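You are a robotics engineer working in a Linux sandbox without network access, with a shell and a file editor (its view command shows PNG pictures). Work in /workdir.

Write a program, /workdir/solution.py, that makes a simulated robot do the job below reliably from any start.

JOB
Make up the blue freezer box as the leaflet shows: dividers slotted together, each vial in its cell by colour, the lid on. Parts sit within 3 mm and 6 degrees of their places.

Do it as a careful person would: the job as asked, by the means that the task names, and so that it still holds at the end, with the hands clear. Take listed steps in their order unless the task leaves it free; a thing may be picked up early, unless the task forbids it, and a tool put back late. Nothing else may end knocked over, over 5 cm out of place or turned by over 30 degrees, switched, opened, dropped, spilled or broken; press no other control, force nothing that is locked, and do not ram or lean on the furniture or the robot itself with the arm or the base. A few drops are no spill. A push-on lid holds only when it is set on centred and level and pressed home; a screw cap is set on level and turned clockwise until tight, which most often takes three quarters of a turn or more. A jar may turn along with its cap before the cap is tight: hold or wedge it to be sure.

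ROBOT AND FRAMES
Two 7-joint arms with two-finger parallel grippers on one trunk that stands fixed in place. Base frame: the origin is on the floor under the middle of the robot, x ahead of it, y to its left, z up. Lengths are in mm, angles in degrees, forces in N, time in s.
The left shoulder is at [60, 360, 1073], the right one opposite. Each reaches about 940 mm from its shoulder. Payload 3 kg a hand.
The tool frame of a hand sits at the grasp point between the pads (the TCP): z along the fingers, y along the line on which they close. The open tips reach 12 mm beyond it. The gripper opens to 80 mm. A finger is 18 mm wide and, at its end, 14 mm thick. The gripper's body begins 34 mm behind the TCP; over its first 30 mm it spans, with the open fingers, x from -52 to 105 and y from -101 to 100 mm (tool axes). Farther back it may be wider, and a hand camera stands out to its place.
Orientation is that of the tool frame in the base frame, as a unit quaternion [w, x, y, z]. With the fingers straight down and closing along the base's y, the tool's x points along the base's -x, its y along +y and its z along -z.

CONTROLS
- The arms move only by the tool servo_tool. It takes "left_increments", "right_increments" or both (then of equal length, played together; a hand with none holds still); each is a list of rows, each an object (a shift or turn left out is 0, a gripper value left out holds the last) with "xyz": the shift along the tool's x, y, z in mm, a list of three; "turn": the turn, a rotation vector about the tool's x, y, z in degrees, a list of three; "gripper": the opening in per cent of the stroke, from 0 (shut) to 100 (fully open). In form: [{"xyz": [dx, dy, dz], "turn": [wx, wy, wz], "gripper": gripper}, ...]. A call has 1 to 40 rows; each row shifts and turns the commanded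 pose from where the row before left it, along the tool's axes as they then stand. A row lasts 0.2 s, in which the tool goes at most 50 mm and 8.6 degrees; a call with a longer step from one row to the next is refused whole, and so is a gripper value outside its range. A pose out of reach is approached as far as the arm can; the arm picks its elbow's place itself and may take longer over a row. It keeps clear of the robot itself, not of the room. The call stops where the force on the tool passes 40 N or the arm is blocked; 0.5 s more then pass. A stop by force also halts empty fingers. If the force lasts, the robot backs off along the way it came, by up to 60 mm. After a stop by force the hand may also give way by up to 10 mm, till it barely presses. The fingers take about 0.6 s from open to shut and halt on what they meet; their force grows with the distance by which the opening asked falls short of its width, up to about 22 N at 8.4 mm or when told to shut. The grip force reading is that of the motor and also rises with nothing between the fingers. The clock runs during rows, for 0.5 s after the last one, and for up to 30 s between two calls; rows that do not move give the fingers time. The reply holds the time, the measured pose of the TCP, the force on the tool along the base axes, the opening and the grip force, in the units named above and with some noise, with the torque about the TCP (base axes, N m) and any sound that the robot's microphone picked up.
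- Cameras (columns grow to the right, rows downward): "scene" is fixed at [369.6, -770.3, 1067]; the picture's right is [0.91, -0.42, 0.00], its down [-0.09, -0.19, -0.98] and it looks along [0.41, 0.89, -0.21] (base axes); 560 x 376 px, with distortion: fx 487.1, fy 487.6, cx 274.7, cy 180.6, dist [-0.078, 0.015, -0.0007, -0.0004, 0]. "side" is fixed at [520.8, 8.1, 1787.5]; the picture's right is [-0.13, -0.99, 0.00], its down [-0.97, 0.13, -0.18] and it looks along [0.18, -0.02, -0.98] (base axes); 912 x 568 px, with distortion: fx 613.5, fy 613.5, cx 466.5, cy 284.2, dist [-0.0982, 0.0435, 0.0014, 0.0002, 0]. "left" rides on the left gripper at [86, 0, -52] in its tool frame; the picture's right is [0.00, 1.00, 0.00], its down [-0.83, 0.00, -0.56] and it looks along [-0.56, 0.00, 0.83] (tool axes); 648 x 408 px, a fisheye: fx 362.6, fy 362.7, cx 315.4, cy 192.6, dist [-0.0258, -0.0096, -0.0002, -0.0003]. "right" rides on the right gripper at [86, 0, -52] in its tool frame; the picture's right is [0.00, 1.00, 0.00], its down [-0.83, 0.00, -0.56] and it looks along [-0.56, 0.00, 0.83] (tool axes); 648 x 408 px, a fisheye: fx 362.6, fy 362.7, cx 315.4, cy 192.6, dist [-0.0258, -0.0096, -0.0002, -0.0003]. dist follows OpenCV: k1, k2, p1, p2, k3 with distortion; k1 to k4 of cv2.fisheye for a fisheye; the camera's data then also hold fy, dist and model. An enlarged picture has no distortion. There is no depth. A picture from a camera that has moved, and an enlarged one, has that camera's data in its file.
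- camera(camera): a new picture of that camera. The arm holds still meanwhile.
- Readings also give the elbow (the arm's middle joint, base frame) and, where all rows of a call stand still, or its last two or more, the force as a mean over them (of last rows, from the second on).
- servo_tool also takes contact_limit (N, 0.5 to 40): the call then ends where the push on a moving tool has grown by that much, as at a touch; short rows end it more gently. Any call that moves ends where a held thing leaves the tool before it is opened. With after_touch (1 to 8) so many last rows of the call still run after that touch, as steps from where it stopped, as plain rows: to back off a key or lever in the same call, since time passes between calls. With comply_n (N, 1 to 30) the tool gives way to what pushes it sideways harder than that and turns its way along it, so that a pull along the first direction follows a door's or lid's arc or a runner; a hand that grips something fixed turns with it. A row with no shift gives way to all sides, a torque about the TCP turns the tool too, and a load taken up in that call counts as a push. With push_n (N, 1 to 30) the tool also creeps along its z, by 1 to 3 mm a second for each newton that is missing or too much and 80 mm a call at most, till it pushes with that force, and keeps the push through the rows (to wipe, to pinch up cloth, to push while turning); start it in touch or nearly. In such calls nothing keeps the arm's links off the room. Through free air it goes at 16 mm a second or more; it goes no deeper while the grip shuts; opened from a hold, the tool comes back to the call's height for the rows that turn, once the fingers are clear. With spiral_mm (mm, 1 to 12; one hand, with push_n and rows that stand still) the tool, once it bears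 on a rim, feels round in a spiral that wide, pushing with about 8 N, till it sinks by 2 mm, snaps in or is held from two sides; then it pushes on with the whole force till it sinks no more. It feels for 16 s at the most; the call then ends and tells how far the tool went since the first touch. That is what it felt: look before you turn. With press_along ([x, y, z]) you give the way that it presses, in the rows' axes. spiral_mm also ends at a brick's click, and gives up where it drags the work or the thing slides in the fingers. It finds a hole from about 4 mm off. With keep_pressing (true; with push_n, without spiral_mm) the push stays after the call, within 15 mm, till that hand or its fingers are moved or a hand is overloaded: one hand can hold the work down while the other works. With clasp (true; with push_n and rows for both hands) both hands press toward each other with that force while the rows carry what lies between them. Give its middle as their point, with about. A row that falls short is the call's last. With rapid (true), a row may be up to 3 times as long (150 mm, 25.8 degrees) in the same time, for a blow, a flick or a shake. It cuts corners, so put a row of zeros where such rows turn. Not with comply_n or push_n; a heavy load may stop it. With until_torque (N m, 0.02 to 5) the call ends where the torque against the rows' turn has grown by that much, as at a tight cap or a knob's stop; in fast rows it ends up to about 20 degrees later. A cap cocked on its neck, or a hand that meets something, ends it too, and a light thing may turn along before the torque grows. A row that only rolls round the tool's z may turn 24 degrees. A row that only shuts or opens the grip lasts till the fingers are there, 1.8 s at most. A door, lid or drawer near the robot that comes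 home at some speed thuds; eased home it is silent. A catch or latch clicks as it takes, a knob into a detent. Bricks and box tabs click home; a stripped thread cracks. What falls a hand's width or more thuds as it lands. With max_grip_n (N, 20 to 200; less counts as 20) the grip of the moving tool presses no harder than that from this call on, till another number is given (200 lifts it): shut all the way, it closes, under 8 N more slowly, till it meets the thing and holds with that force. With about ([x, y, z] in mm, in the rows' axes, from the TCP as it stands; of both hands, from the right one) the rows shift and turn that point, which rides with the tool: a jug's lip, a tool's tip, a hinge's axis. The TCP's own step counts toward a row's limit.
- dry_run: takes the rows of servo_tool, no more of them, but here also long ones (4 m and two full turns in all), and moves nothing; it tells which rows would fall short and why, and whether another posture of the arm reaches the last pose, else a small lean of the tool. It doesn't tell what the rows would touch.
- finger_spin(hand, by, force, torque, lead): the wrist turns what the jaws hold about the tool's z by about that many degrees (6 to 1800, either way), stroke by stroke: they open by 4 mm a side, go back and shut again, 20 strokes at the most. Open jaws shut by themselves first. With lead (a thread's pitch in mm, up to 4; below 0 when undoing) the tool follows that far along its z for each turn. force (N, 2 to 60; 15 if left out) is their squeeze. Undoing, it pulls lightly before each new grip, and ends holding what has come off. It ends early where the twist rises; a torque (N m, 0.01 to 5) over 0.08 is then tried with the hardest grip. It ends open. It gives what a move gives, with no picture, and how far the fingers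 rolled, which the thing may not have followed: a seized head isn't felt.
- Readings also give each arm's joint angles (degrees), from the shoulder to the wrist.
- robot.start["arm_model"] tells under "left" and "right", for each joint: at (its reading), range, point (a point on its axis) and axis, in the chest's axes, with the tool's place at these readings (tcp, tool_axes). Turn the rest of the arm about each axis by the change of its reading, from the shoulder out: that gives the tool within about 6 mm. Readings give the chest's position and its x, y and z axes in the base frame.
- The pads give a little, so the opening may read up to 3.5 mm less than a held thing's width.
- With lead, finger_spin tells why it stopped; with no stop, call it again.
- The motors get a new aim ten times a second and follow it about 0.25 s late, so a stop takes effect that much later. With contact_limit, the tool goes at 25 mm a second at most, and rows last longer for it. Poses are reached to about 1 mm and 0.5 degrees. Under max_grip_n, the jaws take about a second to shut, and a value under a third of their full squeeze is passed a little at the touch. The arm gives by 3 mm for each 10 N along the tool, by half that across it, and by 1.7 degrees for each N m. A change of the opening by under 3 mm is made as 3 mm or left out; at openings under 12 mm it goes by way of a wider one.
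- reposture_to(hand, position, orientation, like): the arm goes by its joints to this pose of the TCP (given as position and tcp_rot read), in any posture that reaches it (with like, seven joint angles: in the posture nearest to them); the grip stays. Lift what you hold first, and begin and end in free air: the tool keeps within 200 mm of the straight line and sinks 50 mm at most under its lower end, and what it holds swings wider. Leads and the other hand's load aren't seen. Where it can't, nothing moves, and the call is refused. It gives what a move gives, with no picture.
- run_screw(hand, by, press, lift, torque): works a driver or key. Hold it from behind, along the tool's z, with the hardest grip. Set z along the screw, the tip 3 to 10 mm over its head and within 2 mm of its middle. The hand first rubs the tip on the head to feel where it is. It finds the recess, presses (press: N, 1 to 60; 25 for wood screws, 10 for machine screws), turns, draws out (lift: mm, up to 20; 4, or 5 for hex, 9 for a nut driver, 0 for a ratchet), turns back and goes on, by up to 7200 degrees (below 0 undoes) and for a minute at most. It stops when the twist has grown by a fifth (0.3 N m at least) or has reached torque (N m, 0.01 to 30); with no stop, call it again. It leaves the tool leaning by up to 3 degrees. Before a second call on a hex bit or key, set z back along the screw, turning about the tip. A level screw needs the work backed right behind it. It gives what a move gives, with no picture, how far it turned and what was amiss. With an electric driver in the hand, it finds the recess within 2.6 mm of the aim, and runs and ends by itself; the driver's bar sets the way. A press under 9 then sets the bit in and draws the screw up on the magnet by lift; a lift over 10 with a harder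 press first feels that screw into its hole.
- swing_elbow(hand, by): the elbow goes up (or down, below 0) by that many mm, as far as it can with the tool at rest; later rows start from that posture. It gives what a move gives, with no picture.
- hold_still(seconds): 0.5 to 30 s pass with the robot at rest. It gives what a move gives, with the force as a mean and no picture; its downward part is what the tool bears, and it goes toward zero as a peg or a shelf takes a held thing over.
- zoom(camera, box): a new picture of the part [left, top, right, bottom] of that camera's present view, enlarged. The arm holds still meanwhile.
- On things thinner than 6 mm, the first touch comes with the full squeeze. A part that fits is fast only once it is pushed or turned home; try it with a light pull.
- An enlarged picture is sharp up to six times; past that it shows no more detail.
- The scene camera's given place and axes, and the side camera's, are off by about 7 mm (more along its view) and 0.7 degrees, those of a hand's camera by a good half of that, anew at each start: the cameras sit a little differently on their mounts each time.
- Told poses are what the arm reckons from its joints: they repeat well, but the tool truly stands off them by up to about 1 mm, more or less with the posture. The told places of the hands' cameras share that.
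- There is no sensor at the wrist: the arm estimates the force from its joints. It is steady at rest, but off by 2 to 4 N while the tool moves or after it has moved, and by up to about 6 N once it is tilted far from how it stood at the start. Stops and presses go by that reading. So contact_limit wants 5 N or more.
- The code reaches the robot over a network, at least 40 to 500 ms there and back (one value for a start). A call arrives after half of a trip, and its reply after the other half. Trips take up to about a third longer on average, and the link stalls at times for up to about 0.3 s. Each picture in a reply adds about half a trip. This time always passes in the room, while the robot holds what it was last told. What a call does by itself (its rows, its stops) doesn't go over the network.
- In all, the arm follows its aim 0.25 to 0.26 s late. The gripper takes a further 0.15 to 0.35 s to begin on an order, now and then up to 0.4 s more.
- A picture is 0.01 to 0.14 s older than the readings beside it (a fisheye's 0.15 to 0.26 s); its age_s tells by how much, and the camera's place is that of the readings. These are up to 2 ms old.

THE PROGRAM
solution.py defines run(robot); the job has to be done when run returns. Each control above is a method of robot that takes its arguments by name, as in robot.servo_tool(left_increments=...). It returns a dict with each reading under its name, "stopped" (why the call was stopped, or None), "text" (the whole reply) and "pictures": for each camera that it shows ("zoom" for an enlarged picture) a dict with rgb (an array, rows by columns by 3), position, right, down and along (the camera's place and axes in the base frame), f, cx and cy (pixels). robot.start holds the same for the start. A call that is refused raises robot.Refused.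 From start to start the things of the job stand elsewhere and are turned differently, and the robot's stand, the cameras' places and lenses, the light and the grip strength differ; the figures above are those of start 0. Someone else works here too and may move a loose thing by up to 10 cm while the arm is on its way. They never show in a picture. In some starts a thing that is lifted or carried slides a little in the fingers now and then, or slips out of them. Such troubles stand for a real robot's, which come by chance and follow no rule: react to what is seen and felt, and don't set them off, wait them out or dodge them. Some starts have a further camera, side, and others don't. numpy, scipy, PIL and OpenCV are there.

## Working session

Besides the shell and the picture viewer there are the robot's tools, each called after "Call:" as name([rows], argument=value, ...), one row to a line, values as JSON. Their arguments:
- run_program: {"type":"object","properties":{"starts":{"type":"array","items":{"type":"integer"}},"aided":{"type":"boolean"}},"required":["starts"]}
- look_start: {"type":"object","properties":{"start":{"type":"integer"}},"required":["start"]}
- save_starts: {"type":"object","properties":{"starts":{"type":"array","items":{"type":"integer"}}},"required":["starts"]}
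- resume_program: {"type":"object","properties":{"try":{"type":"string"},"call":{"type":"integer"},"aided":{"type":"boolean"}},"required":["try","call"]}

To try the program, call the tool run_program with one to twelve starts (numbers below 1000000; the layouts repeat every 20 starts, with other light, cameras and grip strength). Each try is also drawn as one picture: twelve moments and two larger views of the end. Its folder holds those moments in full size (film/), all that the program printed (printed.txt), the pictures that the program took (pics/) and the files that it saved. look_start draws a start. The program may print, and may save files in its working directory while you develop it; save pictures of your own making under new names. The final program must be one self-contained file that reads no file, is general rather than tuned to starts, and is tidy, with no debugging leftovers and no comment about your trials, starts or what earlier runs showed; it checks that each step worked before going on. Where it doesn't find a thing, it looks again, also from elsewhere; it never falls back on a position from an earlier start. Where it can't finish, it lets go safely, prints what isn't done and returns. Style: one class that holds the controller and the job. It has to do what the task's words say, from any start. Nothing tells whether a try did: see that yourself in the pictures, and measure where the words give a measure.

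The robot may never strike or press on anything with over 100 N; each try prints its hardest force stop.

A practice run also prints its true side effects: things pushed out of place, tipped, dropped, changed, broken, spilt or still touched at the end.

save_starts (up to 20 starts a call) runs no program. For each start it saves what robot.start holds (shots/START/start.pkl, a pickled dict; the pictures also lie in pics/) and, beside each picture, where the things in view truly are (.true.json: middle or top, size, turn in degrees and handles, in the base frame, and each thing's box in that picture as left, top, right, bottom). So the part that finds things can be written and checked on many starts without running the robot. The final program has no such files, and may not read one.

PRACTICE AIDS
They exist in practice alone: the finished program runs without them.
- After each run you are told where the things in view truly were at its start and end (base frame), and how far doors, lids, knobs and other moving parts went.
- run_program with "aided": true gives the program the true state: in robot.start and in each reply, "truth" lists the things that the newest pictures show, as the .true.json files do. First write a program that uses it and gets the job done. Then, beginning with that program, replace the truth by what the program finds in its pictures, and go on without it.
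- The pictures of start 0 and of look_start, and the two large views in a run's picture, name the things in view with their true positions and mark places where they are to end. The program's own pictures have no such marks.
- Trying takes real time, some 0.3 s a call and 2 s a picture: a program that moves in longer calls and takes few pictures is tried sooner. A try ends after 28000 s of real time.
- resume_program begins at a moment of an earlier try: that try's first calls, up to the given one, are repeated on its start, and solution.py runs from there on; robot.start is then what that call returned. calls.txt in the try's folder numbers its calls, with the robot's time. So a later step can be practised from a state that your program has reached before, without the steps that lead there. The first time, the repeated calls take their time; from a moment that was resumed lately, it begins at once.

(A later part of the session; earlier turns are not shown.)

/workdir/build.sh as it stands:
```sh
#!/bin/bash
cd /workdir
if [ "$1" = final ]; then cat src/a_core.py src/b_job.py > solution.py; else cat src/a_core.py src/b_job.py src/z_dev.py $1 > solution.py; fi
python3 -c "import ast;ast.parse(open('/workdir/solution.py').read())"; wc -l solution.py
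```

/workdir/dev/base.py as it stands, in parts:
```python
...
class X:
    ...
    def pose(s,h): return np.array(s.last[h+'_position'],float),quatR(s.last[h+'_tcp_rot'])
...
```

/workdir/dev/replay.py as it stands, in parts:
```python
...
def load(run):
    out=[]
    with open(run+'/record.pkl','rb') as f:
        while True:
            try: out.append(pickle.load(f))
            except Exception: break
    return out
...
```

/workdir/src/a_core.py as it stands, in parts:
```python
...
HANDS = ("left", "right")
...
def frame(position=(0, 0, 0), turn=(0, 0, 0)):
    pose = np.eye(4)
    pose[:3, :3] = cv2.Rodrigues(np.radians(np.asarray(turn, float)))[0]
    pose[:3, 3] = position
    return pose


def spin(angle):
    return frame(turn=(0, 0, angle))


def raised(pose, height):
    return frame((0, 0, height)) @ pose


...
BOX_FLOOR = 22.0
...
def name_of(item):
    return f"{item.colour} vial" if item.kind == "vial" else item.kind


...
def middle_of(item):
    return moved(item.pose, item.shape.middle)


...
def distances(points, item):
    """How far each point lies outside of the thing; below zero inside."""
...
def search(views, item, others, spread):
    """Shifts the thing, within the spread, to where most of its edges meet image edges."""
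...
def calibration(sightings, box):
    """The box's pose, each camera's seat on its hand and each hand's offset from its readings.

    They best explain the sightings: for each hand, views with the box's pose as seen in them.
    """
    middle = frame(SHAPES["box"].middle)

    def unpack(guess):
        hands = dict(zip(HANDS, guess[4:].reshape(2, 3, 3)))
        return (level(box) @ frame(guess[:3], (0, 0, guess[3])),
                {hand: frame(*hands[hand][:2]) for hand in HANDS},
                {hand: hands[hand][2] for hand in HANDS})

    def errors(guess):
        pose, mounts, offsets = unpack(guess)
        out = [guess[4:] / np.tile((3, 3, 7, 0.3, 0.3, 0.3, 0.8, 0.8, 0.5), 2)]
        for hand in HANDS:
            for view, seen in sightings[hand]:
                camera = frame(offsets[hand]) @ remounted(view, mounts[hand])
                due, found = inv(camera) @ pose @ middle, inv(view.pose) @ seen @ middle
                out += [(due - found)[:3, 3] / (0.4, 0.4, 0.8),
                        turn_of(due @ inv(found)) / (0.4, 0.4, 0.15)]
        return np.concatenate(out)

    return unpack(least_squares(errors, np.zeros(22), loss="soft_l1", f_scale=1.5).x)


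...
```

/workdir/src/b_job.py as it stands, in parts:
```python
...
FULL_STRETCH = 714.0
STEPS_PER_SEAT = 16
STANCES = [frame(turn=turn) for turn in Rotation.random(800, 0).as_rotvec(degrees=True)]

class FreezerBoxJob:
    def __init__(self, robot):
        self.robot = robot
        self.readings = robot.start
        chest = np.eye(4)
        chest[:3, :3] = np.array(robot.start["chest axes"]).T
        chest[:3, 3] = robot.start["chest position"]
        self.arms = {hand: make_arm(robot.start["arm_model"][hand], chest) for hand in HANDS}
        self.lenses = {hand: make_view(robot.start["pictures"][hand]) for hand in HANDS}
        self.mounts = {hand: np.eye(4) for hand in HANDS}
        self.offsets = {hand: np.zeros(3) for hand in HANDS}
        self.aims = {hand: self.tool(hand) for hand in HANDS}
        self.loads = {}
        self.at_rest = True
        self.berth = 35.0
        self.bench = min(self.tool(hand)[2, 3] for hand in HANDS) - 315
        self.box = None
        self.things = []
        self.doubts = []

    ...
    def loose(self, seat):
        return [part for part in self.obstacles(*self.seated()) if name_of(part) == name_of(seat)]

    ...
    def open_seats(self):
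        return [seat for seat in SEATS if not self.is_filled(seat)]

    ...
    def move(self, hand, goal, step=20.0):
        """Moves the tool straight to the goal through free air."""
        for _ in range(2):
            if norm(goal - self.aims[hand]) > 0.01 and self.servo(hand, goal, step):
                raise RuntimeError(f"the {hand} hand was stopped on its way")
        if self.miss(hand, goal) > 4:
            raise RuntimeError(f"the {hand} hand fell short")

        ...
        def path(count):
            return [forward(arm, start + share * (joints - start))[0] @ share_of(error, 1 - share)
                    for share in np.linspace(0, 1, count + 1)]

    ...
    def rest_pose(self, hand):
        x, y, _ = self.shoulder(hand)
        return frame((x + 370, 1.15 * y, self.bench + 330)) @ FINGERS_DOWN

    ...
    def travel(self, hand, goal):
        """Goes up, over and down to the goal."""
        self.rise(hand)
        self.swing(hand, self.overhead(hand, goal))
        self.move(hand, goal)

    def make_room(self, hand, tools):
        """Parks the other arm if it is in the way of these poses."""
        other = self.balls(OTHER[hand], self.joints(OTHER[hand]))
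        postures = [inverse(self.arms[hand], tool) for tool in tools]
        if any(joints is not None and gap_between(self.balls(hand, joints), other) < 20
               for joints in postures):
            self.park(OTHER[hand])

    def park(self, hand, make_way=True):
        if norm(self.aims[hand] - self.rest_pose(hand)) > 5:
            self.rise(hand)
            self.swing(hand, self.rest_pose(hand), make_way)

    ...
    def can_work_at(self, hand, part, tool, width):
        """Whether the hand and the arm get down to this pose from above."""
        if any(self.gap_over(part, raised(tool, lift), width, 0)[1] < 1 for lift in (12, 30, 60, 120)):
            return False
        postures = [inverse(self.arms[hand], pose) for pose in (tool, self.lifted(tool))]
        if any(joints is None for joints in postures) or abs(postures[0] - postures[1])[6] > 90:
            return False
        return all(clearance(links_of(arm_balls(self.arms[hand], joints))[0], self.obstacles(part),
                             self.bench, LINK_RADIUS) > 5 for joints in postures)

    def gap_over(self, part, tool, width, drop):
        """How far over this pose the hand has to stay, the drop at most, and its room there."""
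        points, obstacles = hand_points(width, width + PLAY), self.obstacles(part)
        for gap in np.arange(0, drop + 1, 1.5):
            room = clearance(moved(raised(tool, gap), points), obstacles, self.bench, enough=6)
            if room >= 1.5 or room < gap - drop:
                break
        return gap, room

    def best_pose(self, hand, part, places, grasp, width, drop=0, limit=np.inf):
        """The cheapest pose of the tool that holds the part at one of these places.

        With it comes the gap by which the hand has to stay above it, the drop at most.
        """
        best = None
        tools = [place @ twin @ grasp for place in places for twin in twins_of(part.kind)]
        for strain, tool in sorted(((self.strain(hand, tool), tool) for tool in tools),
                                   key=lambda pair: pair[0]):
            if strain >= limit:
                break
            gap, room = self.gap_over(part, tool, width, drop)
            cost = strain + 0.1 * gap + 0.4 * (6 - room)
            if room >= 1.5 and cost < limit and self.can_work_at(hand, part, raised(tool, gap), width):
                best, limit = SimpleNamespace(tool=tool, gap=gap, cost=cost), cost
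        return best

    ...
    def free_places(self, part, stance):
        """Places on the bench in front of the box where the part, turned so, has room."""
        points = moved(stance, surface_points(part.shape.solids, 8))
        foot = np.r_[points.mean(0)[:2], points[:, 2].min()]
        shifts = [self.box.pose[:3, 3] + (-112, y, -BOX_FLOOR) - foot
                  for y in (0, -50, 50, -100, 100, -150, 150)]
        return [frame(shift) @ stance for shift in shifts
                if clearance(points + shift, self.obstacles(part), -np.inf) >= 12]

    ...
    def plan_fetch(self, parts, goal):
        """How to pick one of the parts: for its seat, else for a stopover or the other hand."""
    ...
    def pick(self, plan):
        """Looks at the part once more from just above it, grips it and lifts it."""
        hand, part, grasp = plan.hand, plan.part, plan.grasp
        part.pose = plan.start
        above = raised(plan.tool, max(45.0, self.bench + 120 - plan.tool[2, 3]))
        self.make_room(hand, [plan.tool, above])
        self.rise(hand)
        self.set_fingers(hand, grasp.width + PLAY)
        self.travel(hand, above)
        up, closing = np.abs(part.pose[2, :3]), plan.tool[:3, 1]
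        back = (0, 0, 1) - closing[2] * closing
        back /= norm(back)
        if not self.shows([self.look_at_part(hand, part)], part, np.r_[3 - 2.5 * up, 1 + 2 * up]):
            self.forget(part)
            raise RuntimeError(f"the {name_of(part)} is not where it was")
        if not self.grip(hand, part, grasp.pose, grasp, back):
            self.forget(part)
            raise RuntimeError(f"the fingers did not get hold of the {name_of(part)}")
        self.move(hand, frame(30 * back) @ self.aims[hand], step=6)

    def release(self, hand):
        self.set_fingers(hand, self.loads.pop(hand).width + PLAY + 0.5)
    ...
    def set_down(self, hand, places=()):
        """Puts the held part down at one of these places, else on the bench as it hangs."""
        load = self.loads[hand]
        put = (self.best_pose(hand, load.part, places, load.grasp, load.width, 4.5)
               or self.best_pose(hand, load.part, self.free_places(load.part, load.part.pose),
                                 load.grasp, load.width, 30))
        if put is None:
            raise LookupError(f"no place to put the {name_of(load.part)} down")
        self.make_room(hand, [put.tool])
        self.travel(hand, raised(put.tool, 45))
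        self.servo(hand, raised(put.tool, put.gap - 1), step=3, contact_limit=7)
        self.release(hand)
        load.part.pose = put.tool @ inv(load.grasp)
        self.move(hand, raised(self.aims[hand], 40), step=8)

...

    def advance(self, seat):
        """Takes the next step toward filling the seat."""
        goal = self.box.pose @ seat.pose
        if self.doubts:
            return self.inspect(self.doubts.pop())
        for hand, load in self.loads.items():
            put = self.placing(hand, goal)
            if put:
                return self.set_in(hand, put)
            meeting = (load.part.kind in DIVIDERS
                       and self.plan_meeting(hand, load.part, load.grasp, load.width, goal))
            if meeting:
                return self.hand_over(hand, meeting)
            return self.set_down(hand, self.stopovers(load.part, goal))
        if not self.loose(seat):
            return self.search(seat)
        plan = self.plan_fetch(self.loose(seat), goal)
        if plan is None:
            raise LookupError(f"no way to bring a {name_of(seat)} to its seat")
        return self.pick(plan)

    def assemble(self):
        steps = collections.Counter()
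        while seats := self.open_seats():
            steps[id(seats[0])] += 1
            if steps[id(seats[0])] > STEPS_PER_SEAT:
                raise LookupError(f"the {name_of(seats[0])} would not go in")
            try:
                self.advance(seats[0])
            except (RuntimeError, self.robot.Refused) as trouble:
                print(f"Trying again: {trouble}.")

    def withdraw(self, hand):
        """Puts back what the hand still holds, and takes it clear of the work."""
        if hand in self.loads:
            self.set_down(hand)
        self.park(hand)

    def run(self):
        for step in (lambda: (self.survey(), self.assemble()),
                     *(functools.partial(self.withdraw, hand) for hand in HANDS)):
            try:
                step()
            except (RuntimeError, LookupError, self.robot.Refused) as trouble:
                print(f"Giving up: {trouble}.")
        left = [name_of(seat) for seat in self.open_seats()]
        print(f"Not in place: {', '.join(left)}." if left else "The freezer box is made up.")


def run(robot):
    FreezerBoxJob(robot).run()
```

```bash
cd /workdir && python3 - <<'EOF'
a=open('src/a_core.py').read(); b=open('src/b_job.py').read()
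def rep(s,old,new):
    assert s.count(old)==1,(s.count(old),old)
    return s.replace(old,new)
a=rep(a,'''    return unpack(least_squares(errors, np.zeros(22), loss="soft_l1", f_scale=1.5).x)
''','''    solution = least_squares(errors, np.zeros(22), loss="soft_l1", f_scale=1.5)
    print("RES", np.percentile(np.abs(solution.fun), (50, 80, 90, 100)), np.abs(solution.fun[:18]).max())
    return unpack(solution.x)
''')
open('/tmp/a_res.py','w').write(a)
EOF
cd dev && cat > t37.py <<'EOF'
from dv import *
sys.path.insert(0,'/tmp'); import a_res
D={**pickle.load(open('/tmp/rel0.pkl','rb')),**pickle.load(open('/tmp/rel1.pkl','rb'))}
runs=sorted({k[0] for k in D})
for run in runs:
    S={h:[(SimpleNamespace(camera=c,told=t,pose=t),t@rel) for q,c,t,rel in D[run,i][0]] for i,h in enumerate(HANDS)}
    a_res.calibration(S,D[run,0][1])
print('moved')
for shift in (5,10,20):
  for first in (0,3):
    run=runs[0]
    S={h:[(SimpleNamespace(camera=c,told=t,pose=t),(frame((shift*.7,shift*.7,0)) if (i==1 and n>=first) else np.eye(4))@t@rel) for n,(q,c,t,rel) in enumerate(D[run,i][0])] for i,h in enumerate(HANDS)}
    print(shift,first,end=' '); a_res.calibration(S,D[run,0][1])
EOF
python3 t37.py
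```

```text
RES [0.29 0.52 0.79 2.4 ] 2.4041888579055124
RES [0.2  0.39 0.65 2.24] 2.2413187285801883
RES [0.26 0.45 0.53 1.49] 1.4861949231236136
RES [0.3  0.61 1.09 1.64] 1.6392010045435548
RES [0.29 0.51 0.75 2.24] 2.240303257085578
RES [0.23 0.56 0.73 1.89] 1.596491608052286
RES [0.31 0.51 0.64 1.88] 1.8790449021103321
RES [0.33 0.6  0.85 1.65] 1.1119383129798093
RES [0.36 0.82 1.35 3.64] 1.6331897911359974
RES [0.28 0.55 0.68 1.96] 1.958390323585844
RES [0.28 0.47 0.66 1.62] 1.6197926937961808
RES [0.25 0.58 0.85 3.99] 1.8452097915142618
RES [0.23 0.45 0.52 1.75] 1.7521670342807103
RES [0.2  0.45 0.57 1.47] 1.4698841753258005
RES [0.28 0.58 0.75 1.83] 1.27116616375619
RES [0.37 0.89 1.32 4.78] 1.9092335937507003
RES [0.37 1.03 1.58 3.27] 1.5739609286628002
RES [0.36 0.71 0.92 1.5 ] 1.3832544794677102
RES [0.32 0.66 0.87 1.76] 1.7552642220508734
RES [0.22 0.52 0.75 1.46] 1.103304012031902
RES [0.32 0.63 0.83 1.36] 1.132574012140749
RES [0.34 0.63 0.77 1.34] 1.341655744266952
RES [0.22 0.48 0.86 5.15] 1.9075568744943088
RES [0.42 0.86 1.06 1.95] 1.160952402248821
RES [0.26 0.51 0.96 1.38] 1.3808205494353036
RES [0.34 0.7  1.1  4.27] 1.1466728847896686
RES [0.25 0.45 0.65 1.39] 1.3901773314230712
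RES [0.28 0.7  0.93 1.71] 1.0679817628279324
moved
5 0 RES [0.29 0.76 1.21 2.4 ] 2.402996551144151
5 3 RES [0.29 0.52 0.79 2.4 ] 2.4041888579055124
10 0 RES [0.3  0.76 1.28 4.12] 4.124392291452145
10 3 RES [0.29 0.52 0.79 2.4 ] 2.4041888579055124
20 0 RES [0.3  0.76 1.41 8.43] 8.430641532120461
20 3 RES [0.29 0.52 0.79 2.4 ] 2.4041888579055124
```

```bash
cd /workdir && python3 - <<'EOF'
a=open('src/a_core.py').read(); b=open('src/b_job.py').read()
def rep(s,old,new):
    assert s.count(old)==1,(s.count(old),old)
    return s.replace(old,new)
a=rep(a,'''    return unpack(least_squares(errors, np.zeros(22), loss="soft_l1", f_scale=1.5).x)
''','''    solution = least_squares(errors, np.zeros(22), loss="soft_l1", f_scale=1.5)
    misfit = np.abs(solution.fun)
    if max(misfit[:18].max(), np.percentile(misfit, 90)) > 4:
        raise RuntimeError("the pictures of the box do not agree")
    return unpack(solution.x)
''')
b=rep(b,'''        self.berth = 35.0
''','''        self.berth = 35.0
        self.margin = MARGINS[0]
''')
b=rep(b,'''STEPS_PER_SEAT = 16
''','''MARGINS = (1.5, -1.0)
STEPS_PER_SEAT = 16
''')
b=rep(b,'''        if any(self.gap_over(part, raised(tool, lift), width, 0)[1] < 1 for lift in (12, 30, 60, 120)):
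''','''        if any(self.gap_over(part, raised(tool, lift), width, 0)[1] < self.margin - 0.5
               for lift in (12, 30, 60, 120)):
''')
b=rep(b,'''            cost = strain + 0.1 * gap + 0.4 * (6 - room)
            if room >= 1.5 and cost < limit and self.can_work_at(hand, part, raised(tool, gap), width):
''','''            cost = strain + 0.1 * gap + 0.4 * (6 - room) + 3 * max(0.0, 1.5 - room)
            if (room >= self.margin and cost < limit
                    and self.can_work_at(hand, part, raised(tool, gap), width)):
''')
b=rep(b,'''        shifts = [self.box.pose[:3, 3] + (-112, y, -BOX_FLOOR) - foot
                  for y in (0, -50, 50, -100, 100, -150, 150)]
''','''        shifts = [self.box.pose[:3, 3] + (x, y, -BOX_FLOOR) - foot
                  for x in (-112, -140) for y in (0, -50, 50, -100, 100, -150, 150)]
''')
old=b[b.index('        """Puts the held part down at one of these'):b.index("        self.make_room(hand, [put.tool])\n        self.travel(hand, raised(put.tool, 45))")]
b=rep(b,old,'''        """Puts the held part down at one of these places, else on the bench as it hangs."""
        load = self.loads[hand]
        anywhere = [place for turn in (0, 45, 90, -45)
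                    for place in self.free_places(load.part, spin(turn) @ load.part.pose)]
        put = (self.best_pose(hand, load.part, places, load.grasp, load.width, 4.5)
               or self.best_pose(hand, load.part, anywhere, load.grasp, load.width, 30)
               or SimpleNamespace(tool=self.pick_places[hand], gap=2))
''')
b=rep(b,'''        self.move(hand, frame(30 * back) @ self.aims[hand], step=6)

    def release''','''        self.pick_places[hand] = self.aims[hand]
        self.move(hand, frame(30 * back) @ self.aims[hand], step=6)

    def release''')
b=rep(b,'''        self.loads = {}
''','''        self.loads = {}
        self.pick_places = {hand: self.rest_pose(hand) for hand in HANDS}
''') if False else b
old=b[b.index("        if not self.loose(seat):\n            return self.search"):]
b=rep(b,old,'''        if not self.loose(seat):
            return self.search(seat)
        return self.fetch(self.loose(seat), goal)

    def attempt(self, step, *arguments):
        """Takes a step, and tells whether it went without trouble."""
        try:
            step(*arguments)
        except (RuntimeError, self.robot.Refused) as trouble:
            print(f"Trying again: {trouble}.")
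            return False
        return True

    def assemble(self):
        if not any(self.attempt(self.survey) for _ in range(3)):
            raise LookupError("the bench could not be surveyed")
        steps = collections.Counter()
        while seats := self.open_seats():
            steps[id(seats[0])] += 1
            if steps[id(seats[0])] > STEPS_PER_SEAT:
                raise LookupError(f"the {name_of(seats[0])} would not go in")
            self.attempt(self.advance, seats[0])

    def withdraw(self, hand):
        """Puts down what the hand still holds, and takes it clear of the work."""
        if hand in self.loads:
            self.set_down(hand)
        self.park(hand)

    def run(self):
        try:
            self.assemble()
        except LookupError as trouble:
            print(f"Giving up: {trouble}.")
        for hand in sorted(HANDS, key=lambda side: side not in self.loads):
            if not any(self.attempt(self.withdraw, hand) for _ in range(3)):
                print(f"The {hand} hand could not be taken clear.")
        left = [name_of(seat) for seat in self.open_seats()]
        print(f"Not in place: {', '.join(left)}." if left else "The freezer box is made up.")


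def run(robot):
    FreezerBoxJob(robot).run()
''')
b=rep(b,'''    def advance(self, seat):
''','''    def fetch(self, parts, goal):
        """Picks one of the parts: first one that has fallen on the box, at a pinch a cramped one."""
        fallen = [part for part in parts if distances(middle_of(part)[None], self.box) < 35]
        try:
            for self.margin, choice in itertools.product(MARGINS, (fallen, parts)):
                plan = self.plan_fetch(choice, goal)
                if plan:
                    return self.pick(plan)
        finally:
            self.margin = MARGINS[0]
        raise LookupError(f"no way to bring a {name_of(parts[0])} to its seat")

    def advance(self, seat):
''')
open('src/a_core.py','w').write(a); open('src/b_job.py','w').write(b)
EOF
grep -n "pick_places" src/b_job.py
```

```text
767:        self.pick_places[hand] = self.aims[hand]
812:               or SimpleNamespace(tool=self.pick_places[hand], gap=2))
```

```bash
cd /workdir && python3 - <<'EOF'
b=open('src/b_job.py').read()
def rep(s,old,new):
    assert s.count(old)==1,(s.count(old),old)
    return s.replace(old,new)
b=rep(b,"        self.pick_places[hand] = self.aims[hand]\n","")
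b=rep(b,'''               or self.best_pose(hand, load.part, anywhere, load.grasp, load.width, 30)
               or SimpleNamespace(tool=self.pick_places[hand], gap=2))
''','''               or self.best_pose(hand, load.part, anywhere, load.grasp, load.width, 30))
        if put is None:
            raise RuntimeError(f"there is no place to put the {name_of(load.part)} down")
''')
old=b[b.index('        """Picks one of the parts: first'):b.index('        raise LookupError(f"no way to bring a')]
b=rep(b,old,'''        """Picks one of the parts, by preference one that has fallen on the box."""
        fallen = [part for part in parts if distances(middle_of(part)[None], self.box) < 35]
        for margin, choice in itertools.product((MARGIN, TIGHT_MARGIN), (fallen, parts)):
            self.margin = margin
            plan = self.plan_fetch(choice, goal)
            self.margin = MARGIN
            if plan:
                return self.pick(plan)
''')
b=rep(b,"MARGINS = (1.5, -1.0)\n","MARGIN = 1.5\nTIGHT_MARGIN = -1.0\n")
b=rep(b,"self.margin = MARGINS[0]","self.margin = MARGIN")
b=rep(b,"3 * max(0.0, 1.5 - room)","3 * max(0.0, MARGIN - room)")
b=rep(b,"if room >= 1.5 or room < gap - drop","if room >= MARGIN or room < gap - drop")
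open('src/b_job.py','w').write(b)
EOF
./build.sh; cat dev/plan_all.py; ls dev/t2[2-5].py; head -30 dev/t24.py
```

```text
1914 solution.py
"""offline planner check on truth"""
import sys,io,contextlib
from replay import module
from dv import *
G=module(); globals().update({k:G[k] for k in ('thing','SEATS','FreezerBoxJob','HANDLING','GRASPS')})
BOX={0:(768,0),1:(618,50),16:(618,50),2:(718,100),17:(718,100),19:(718,100),3:(818,-50),4:(668,100),5:(668,100),6:(668,0),13:(668,0),7:(768,-50),8:(768,-50),9:(718,-50),10:(818,150),11:(768,100),12:(768,150),14:(718,0),15:(668,50),18:(818,50)}
def world(s,heading=180):
    st=pickle.load(open(f'/workdir/shots/{s}/start.pkl','rb'))
    job=FreezerBoxJob(SimpleNamespace(start=st)); job.bench=740
    job.box=thing('box',frame((*BOX[s],762),(0,0,-90)))
    job.things=[job.box,thing('leaflet',frame((BOX[s][0]+235,BOX[s][1],875),(0,0,-90))@frame(turn=(61,0,0)))]
    T=truth(s)
    for t in T:
        n,c,y=t['name'],t['centre'],t['yaw']
        if n.endswith('board'): job.things.append(thing(n,frame((*c[:2],740),(0,0,y))))
        elif n.endswith('divider'): job.things.append(thing(n,frame((*c[:2],750),(0,0,y))))
        elif n=='box lid': job.things.append(thing('lid',frame((*c[:2],750),(0,0,y)),'blue'))
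        elif n.endswith('vial'):
            job.things.append(thing('vial',frame(c,(0,0,heading))@frame(turn=(0,t['tilt'],0))@frame((0,0,-31)),n.split()[0]))
    return job
def desc(p): return f"{p.hand[0]}{lean_of(p.tool@FINGERS_DOWN):.0f}"+(f"/{lean_of(p.put.tool@FINGERS_DOWN):.0f}g{p.put.gap:.0f}" if hasattr(p,'put') else '')+f"c{p.cost:.1f}"
if __name__=='__main__':
  for s in map(int,sys.argv[1:]):
    job=world(s); out=[]; t0=time.time()
    # lying vials: pick the heading that is free of the boards
    for v in job.of_kind('vial'):
        if lean_of(v.pose)>45:
            c=moved(v.pose,(0,0,31)); l=lean_of(v.pose)
            opts=[frame(c,(0,0,h))@frame(turn=(0,l,0))@frame((0,0,-31)) for h in range(0,360,15)]
            ok=[p for p in opts if clearance(moved(p,[(0,0,z) for z in range(0,63,6)]),job.obstacles(v),-1e9,8)>-1] or opts
            v.pose=ok[np.random.default_rng(s).integers(len(ok))]; out.append(f'[{v.colour} lies {np.degrees(np.arctan2(v.pose[1,2],v.pose[0,2])):.0f}]')
    for seat in SEATS:
        goal=job.box.pose@seat.pose; parts=job.loose(seat)
        if not parts: out.append('-'); job.things.append(thing(seat.kind,goal,seat.colour)); continue
        t=time.time(); p=job.plan_fetch(parts,goal)
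        if p is None: out.append(seat.kind[:2]+':NONE'); parts[0].pose=goal; continue
        direct=hasattr(p,'put') and norm((p.put.tool@inv(p.grasp.pose)-goal)[:3,3])<1
        out.append(seat.kind[:2]+':'+('' if direct else 'RELAY ')+desc(p)+(f'({time.time()-t:.0f}s)' if time.time()-t>4 else '')); p.part.pose=goal
    print(s,BOX[s],' '.join(out),f'{time.time()-t0:.0f}s',flush=True)
dev/t22.py
dev/t23.py
dev/t24.py
dev/t25.py
"""rank of the right guess for boards and leaflet in the first overview"""
from replay import *
import io,contextlib,time,re,json
G=module(); globals().update({k:G[k] for k in ('face_guesses','frame','SHAPES','warmth','whiteness','raised','thing','_fit','norm','yaw_of')})
for run in sorted(glob.glob('/workdir/runs/'+sys.argv[1]+'*'))[int(sys.argv[2])::2]:
    job=G['FreezerBoxJob'](Replay(run)); t0=time.time(); buf=io.StringIO()
    with contextlib.redirect_stdout(buf):
        views=job.overview((0,30)); job.box=job.find_box(views)
    job.bench=job.box.pose[2,3]-22; out=[]
    standing = frame((*job.box.pose[:2, 3] + (225, 0), job.bench + 134), (0, 0, -90))
    gs=face_guesses(views,(210,148.5),whiteness,standing@frame(turn=(61,0,0)),(130,300,0,50,0,0),8)
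    out.append([_fit(views,thing('leaflet',g),[],(15,8,15,3,3,2)) for g in gs])
    for kind,side in (("divider board", 1), ("vial board", -1)):
        near=job.box.pose[:2, 3] + (-20, 270 * side)
        gs=face_guesses(views,SHAPES[kind].solids[0,1,:2],warmth,frame((*near[:2],job.bench+10),(0,0,-90)),(160,170,0,60,0,0),8)
        out.append([_fit(views,thing(kind,raised(g,-10)),[],(12,12,1,.2,.2,6)) for g in gs])
    print(run[-11:],f'{time.time()-t0:.0f}s',' | '.join(' '.join(f'{100*q:.0f}' for q in o) for o in out),flush=True)
```

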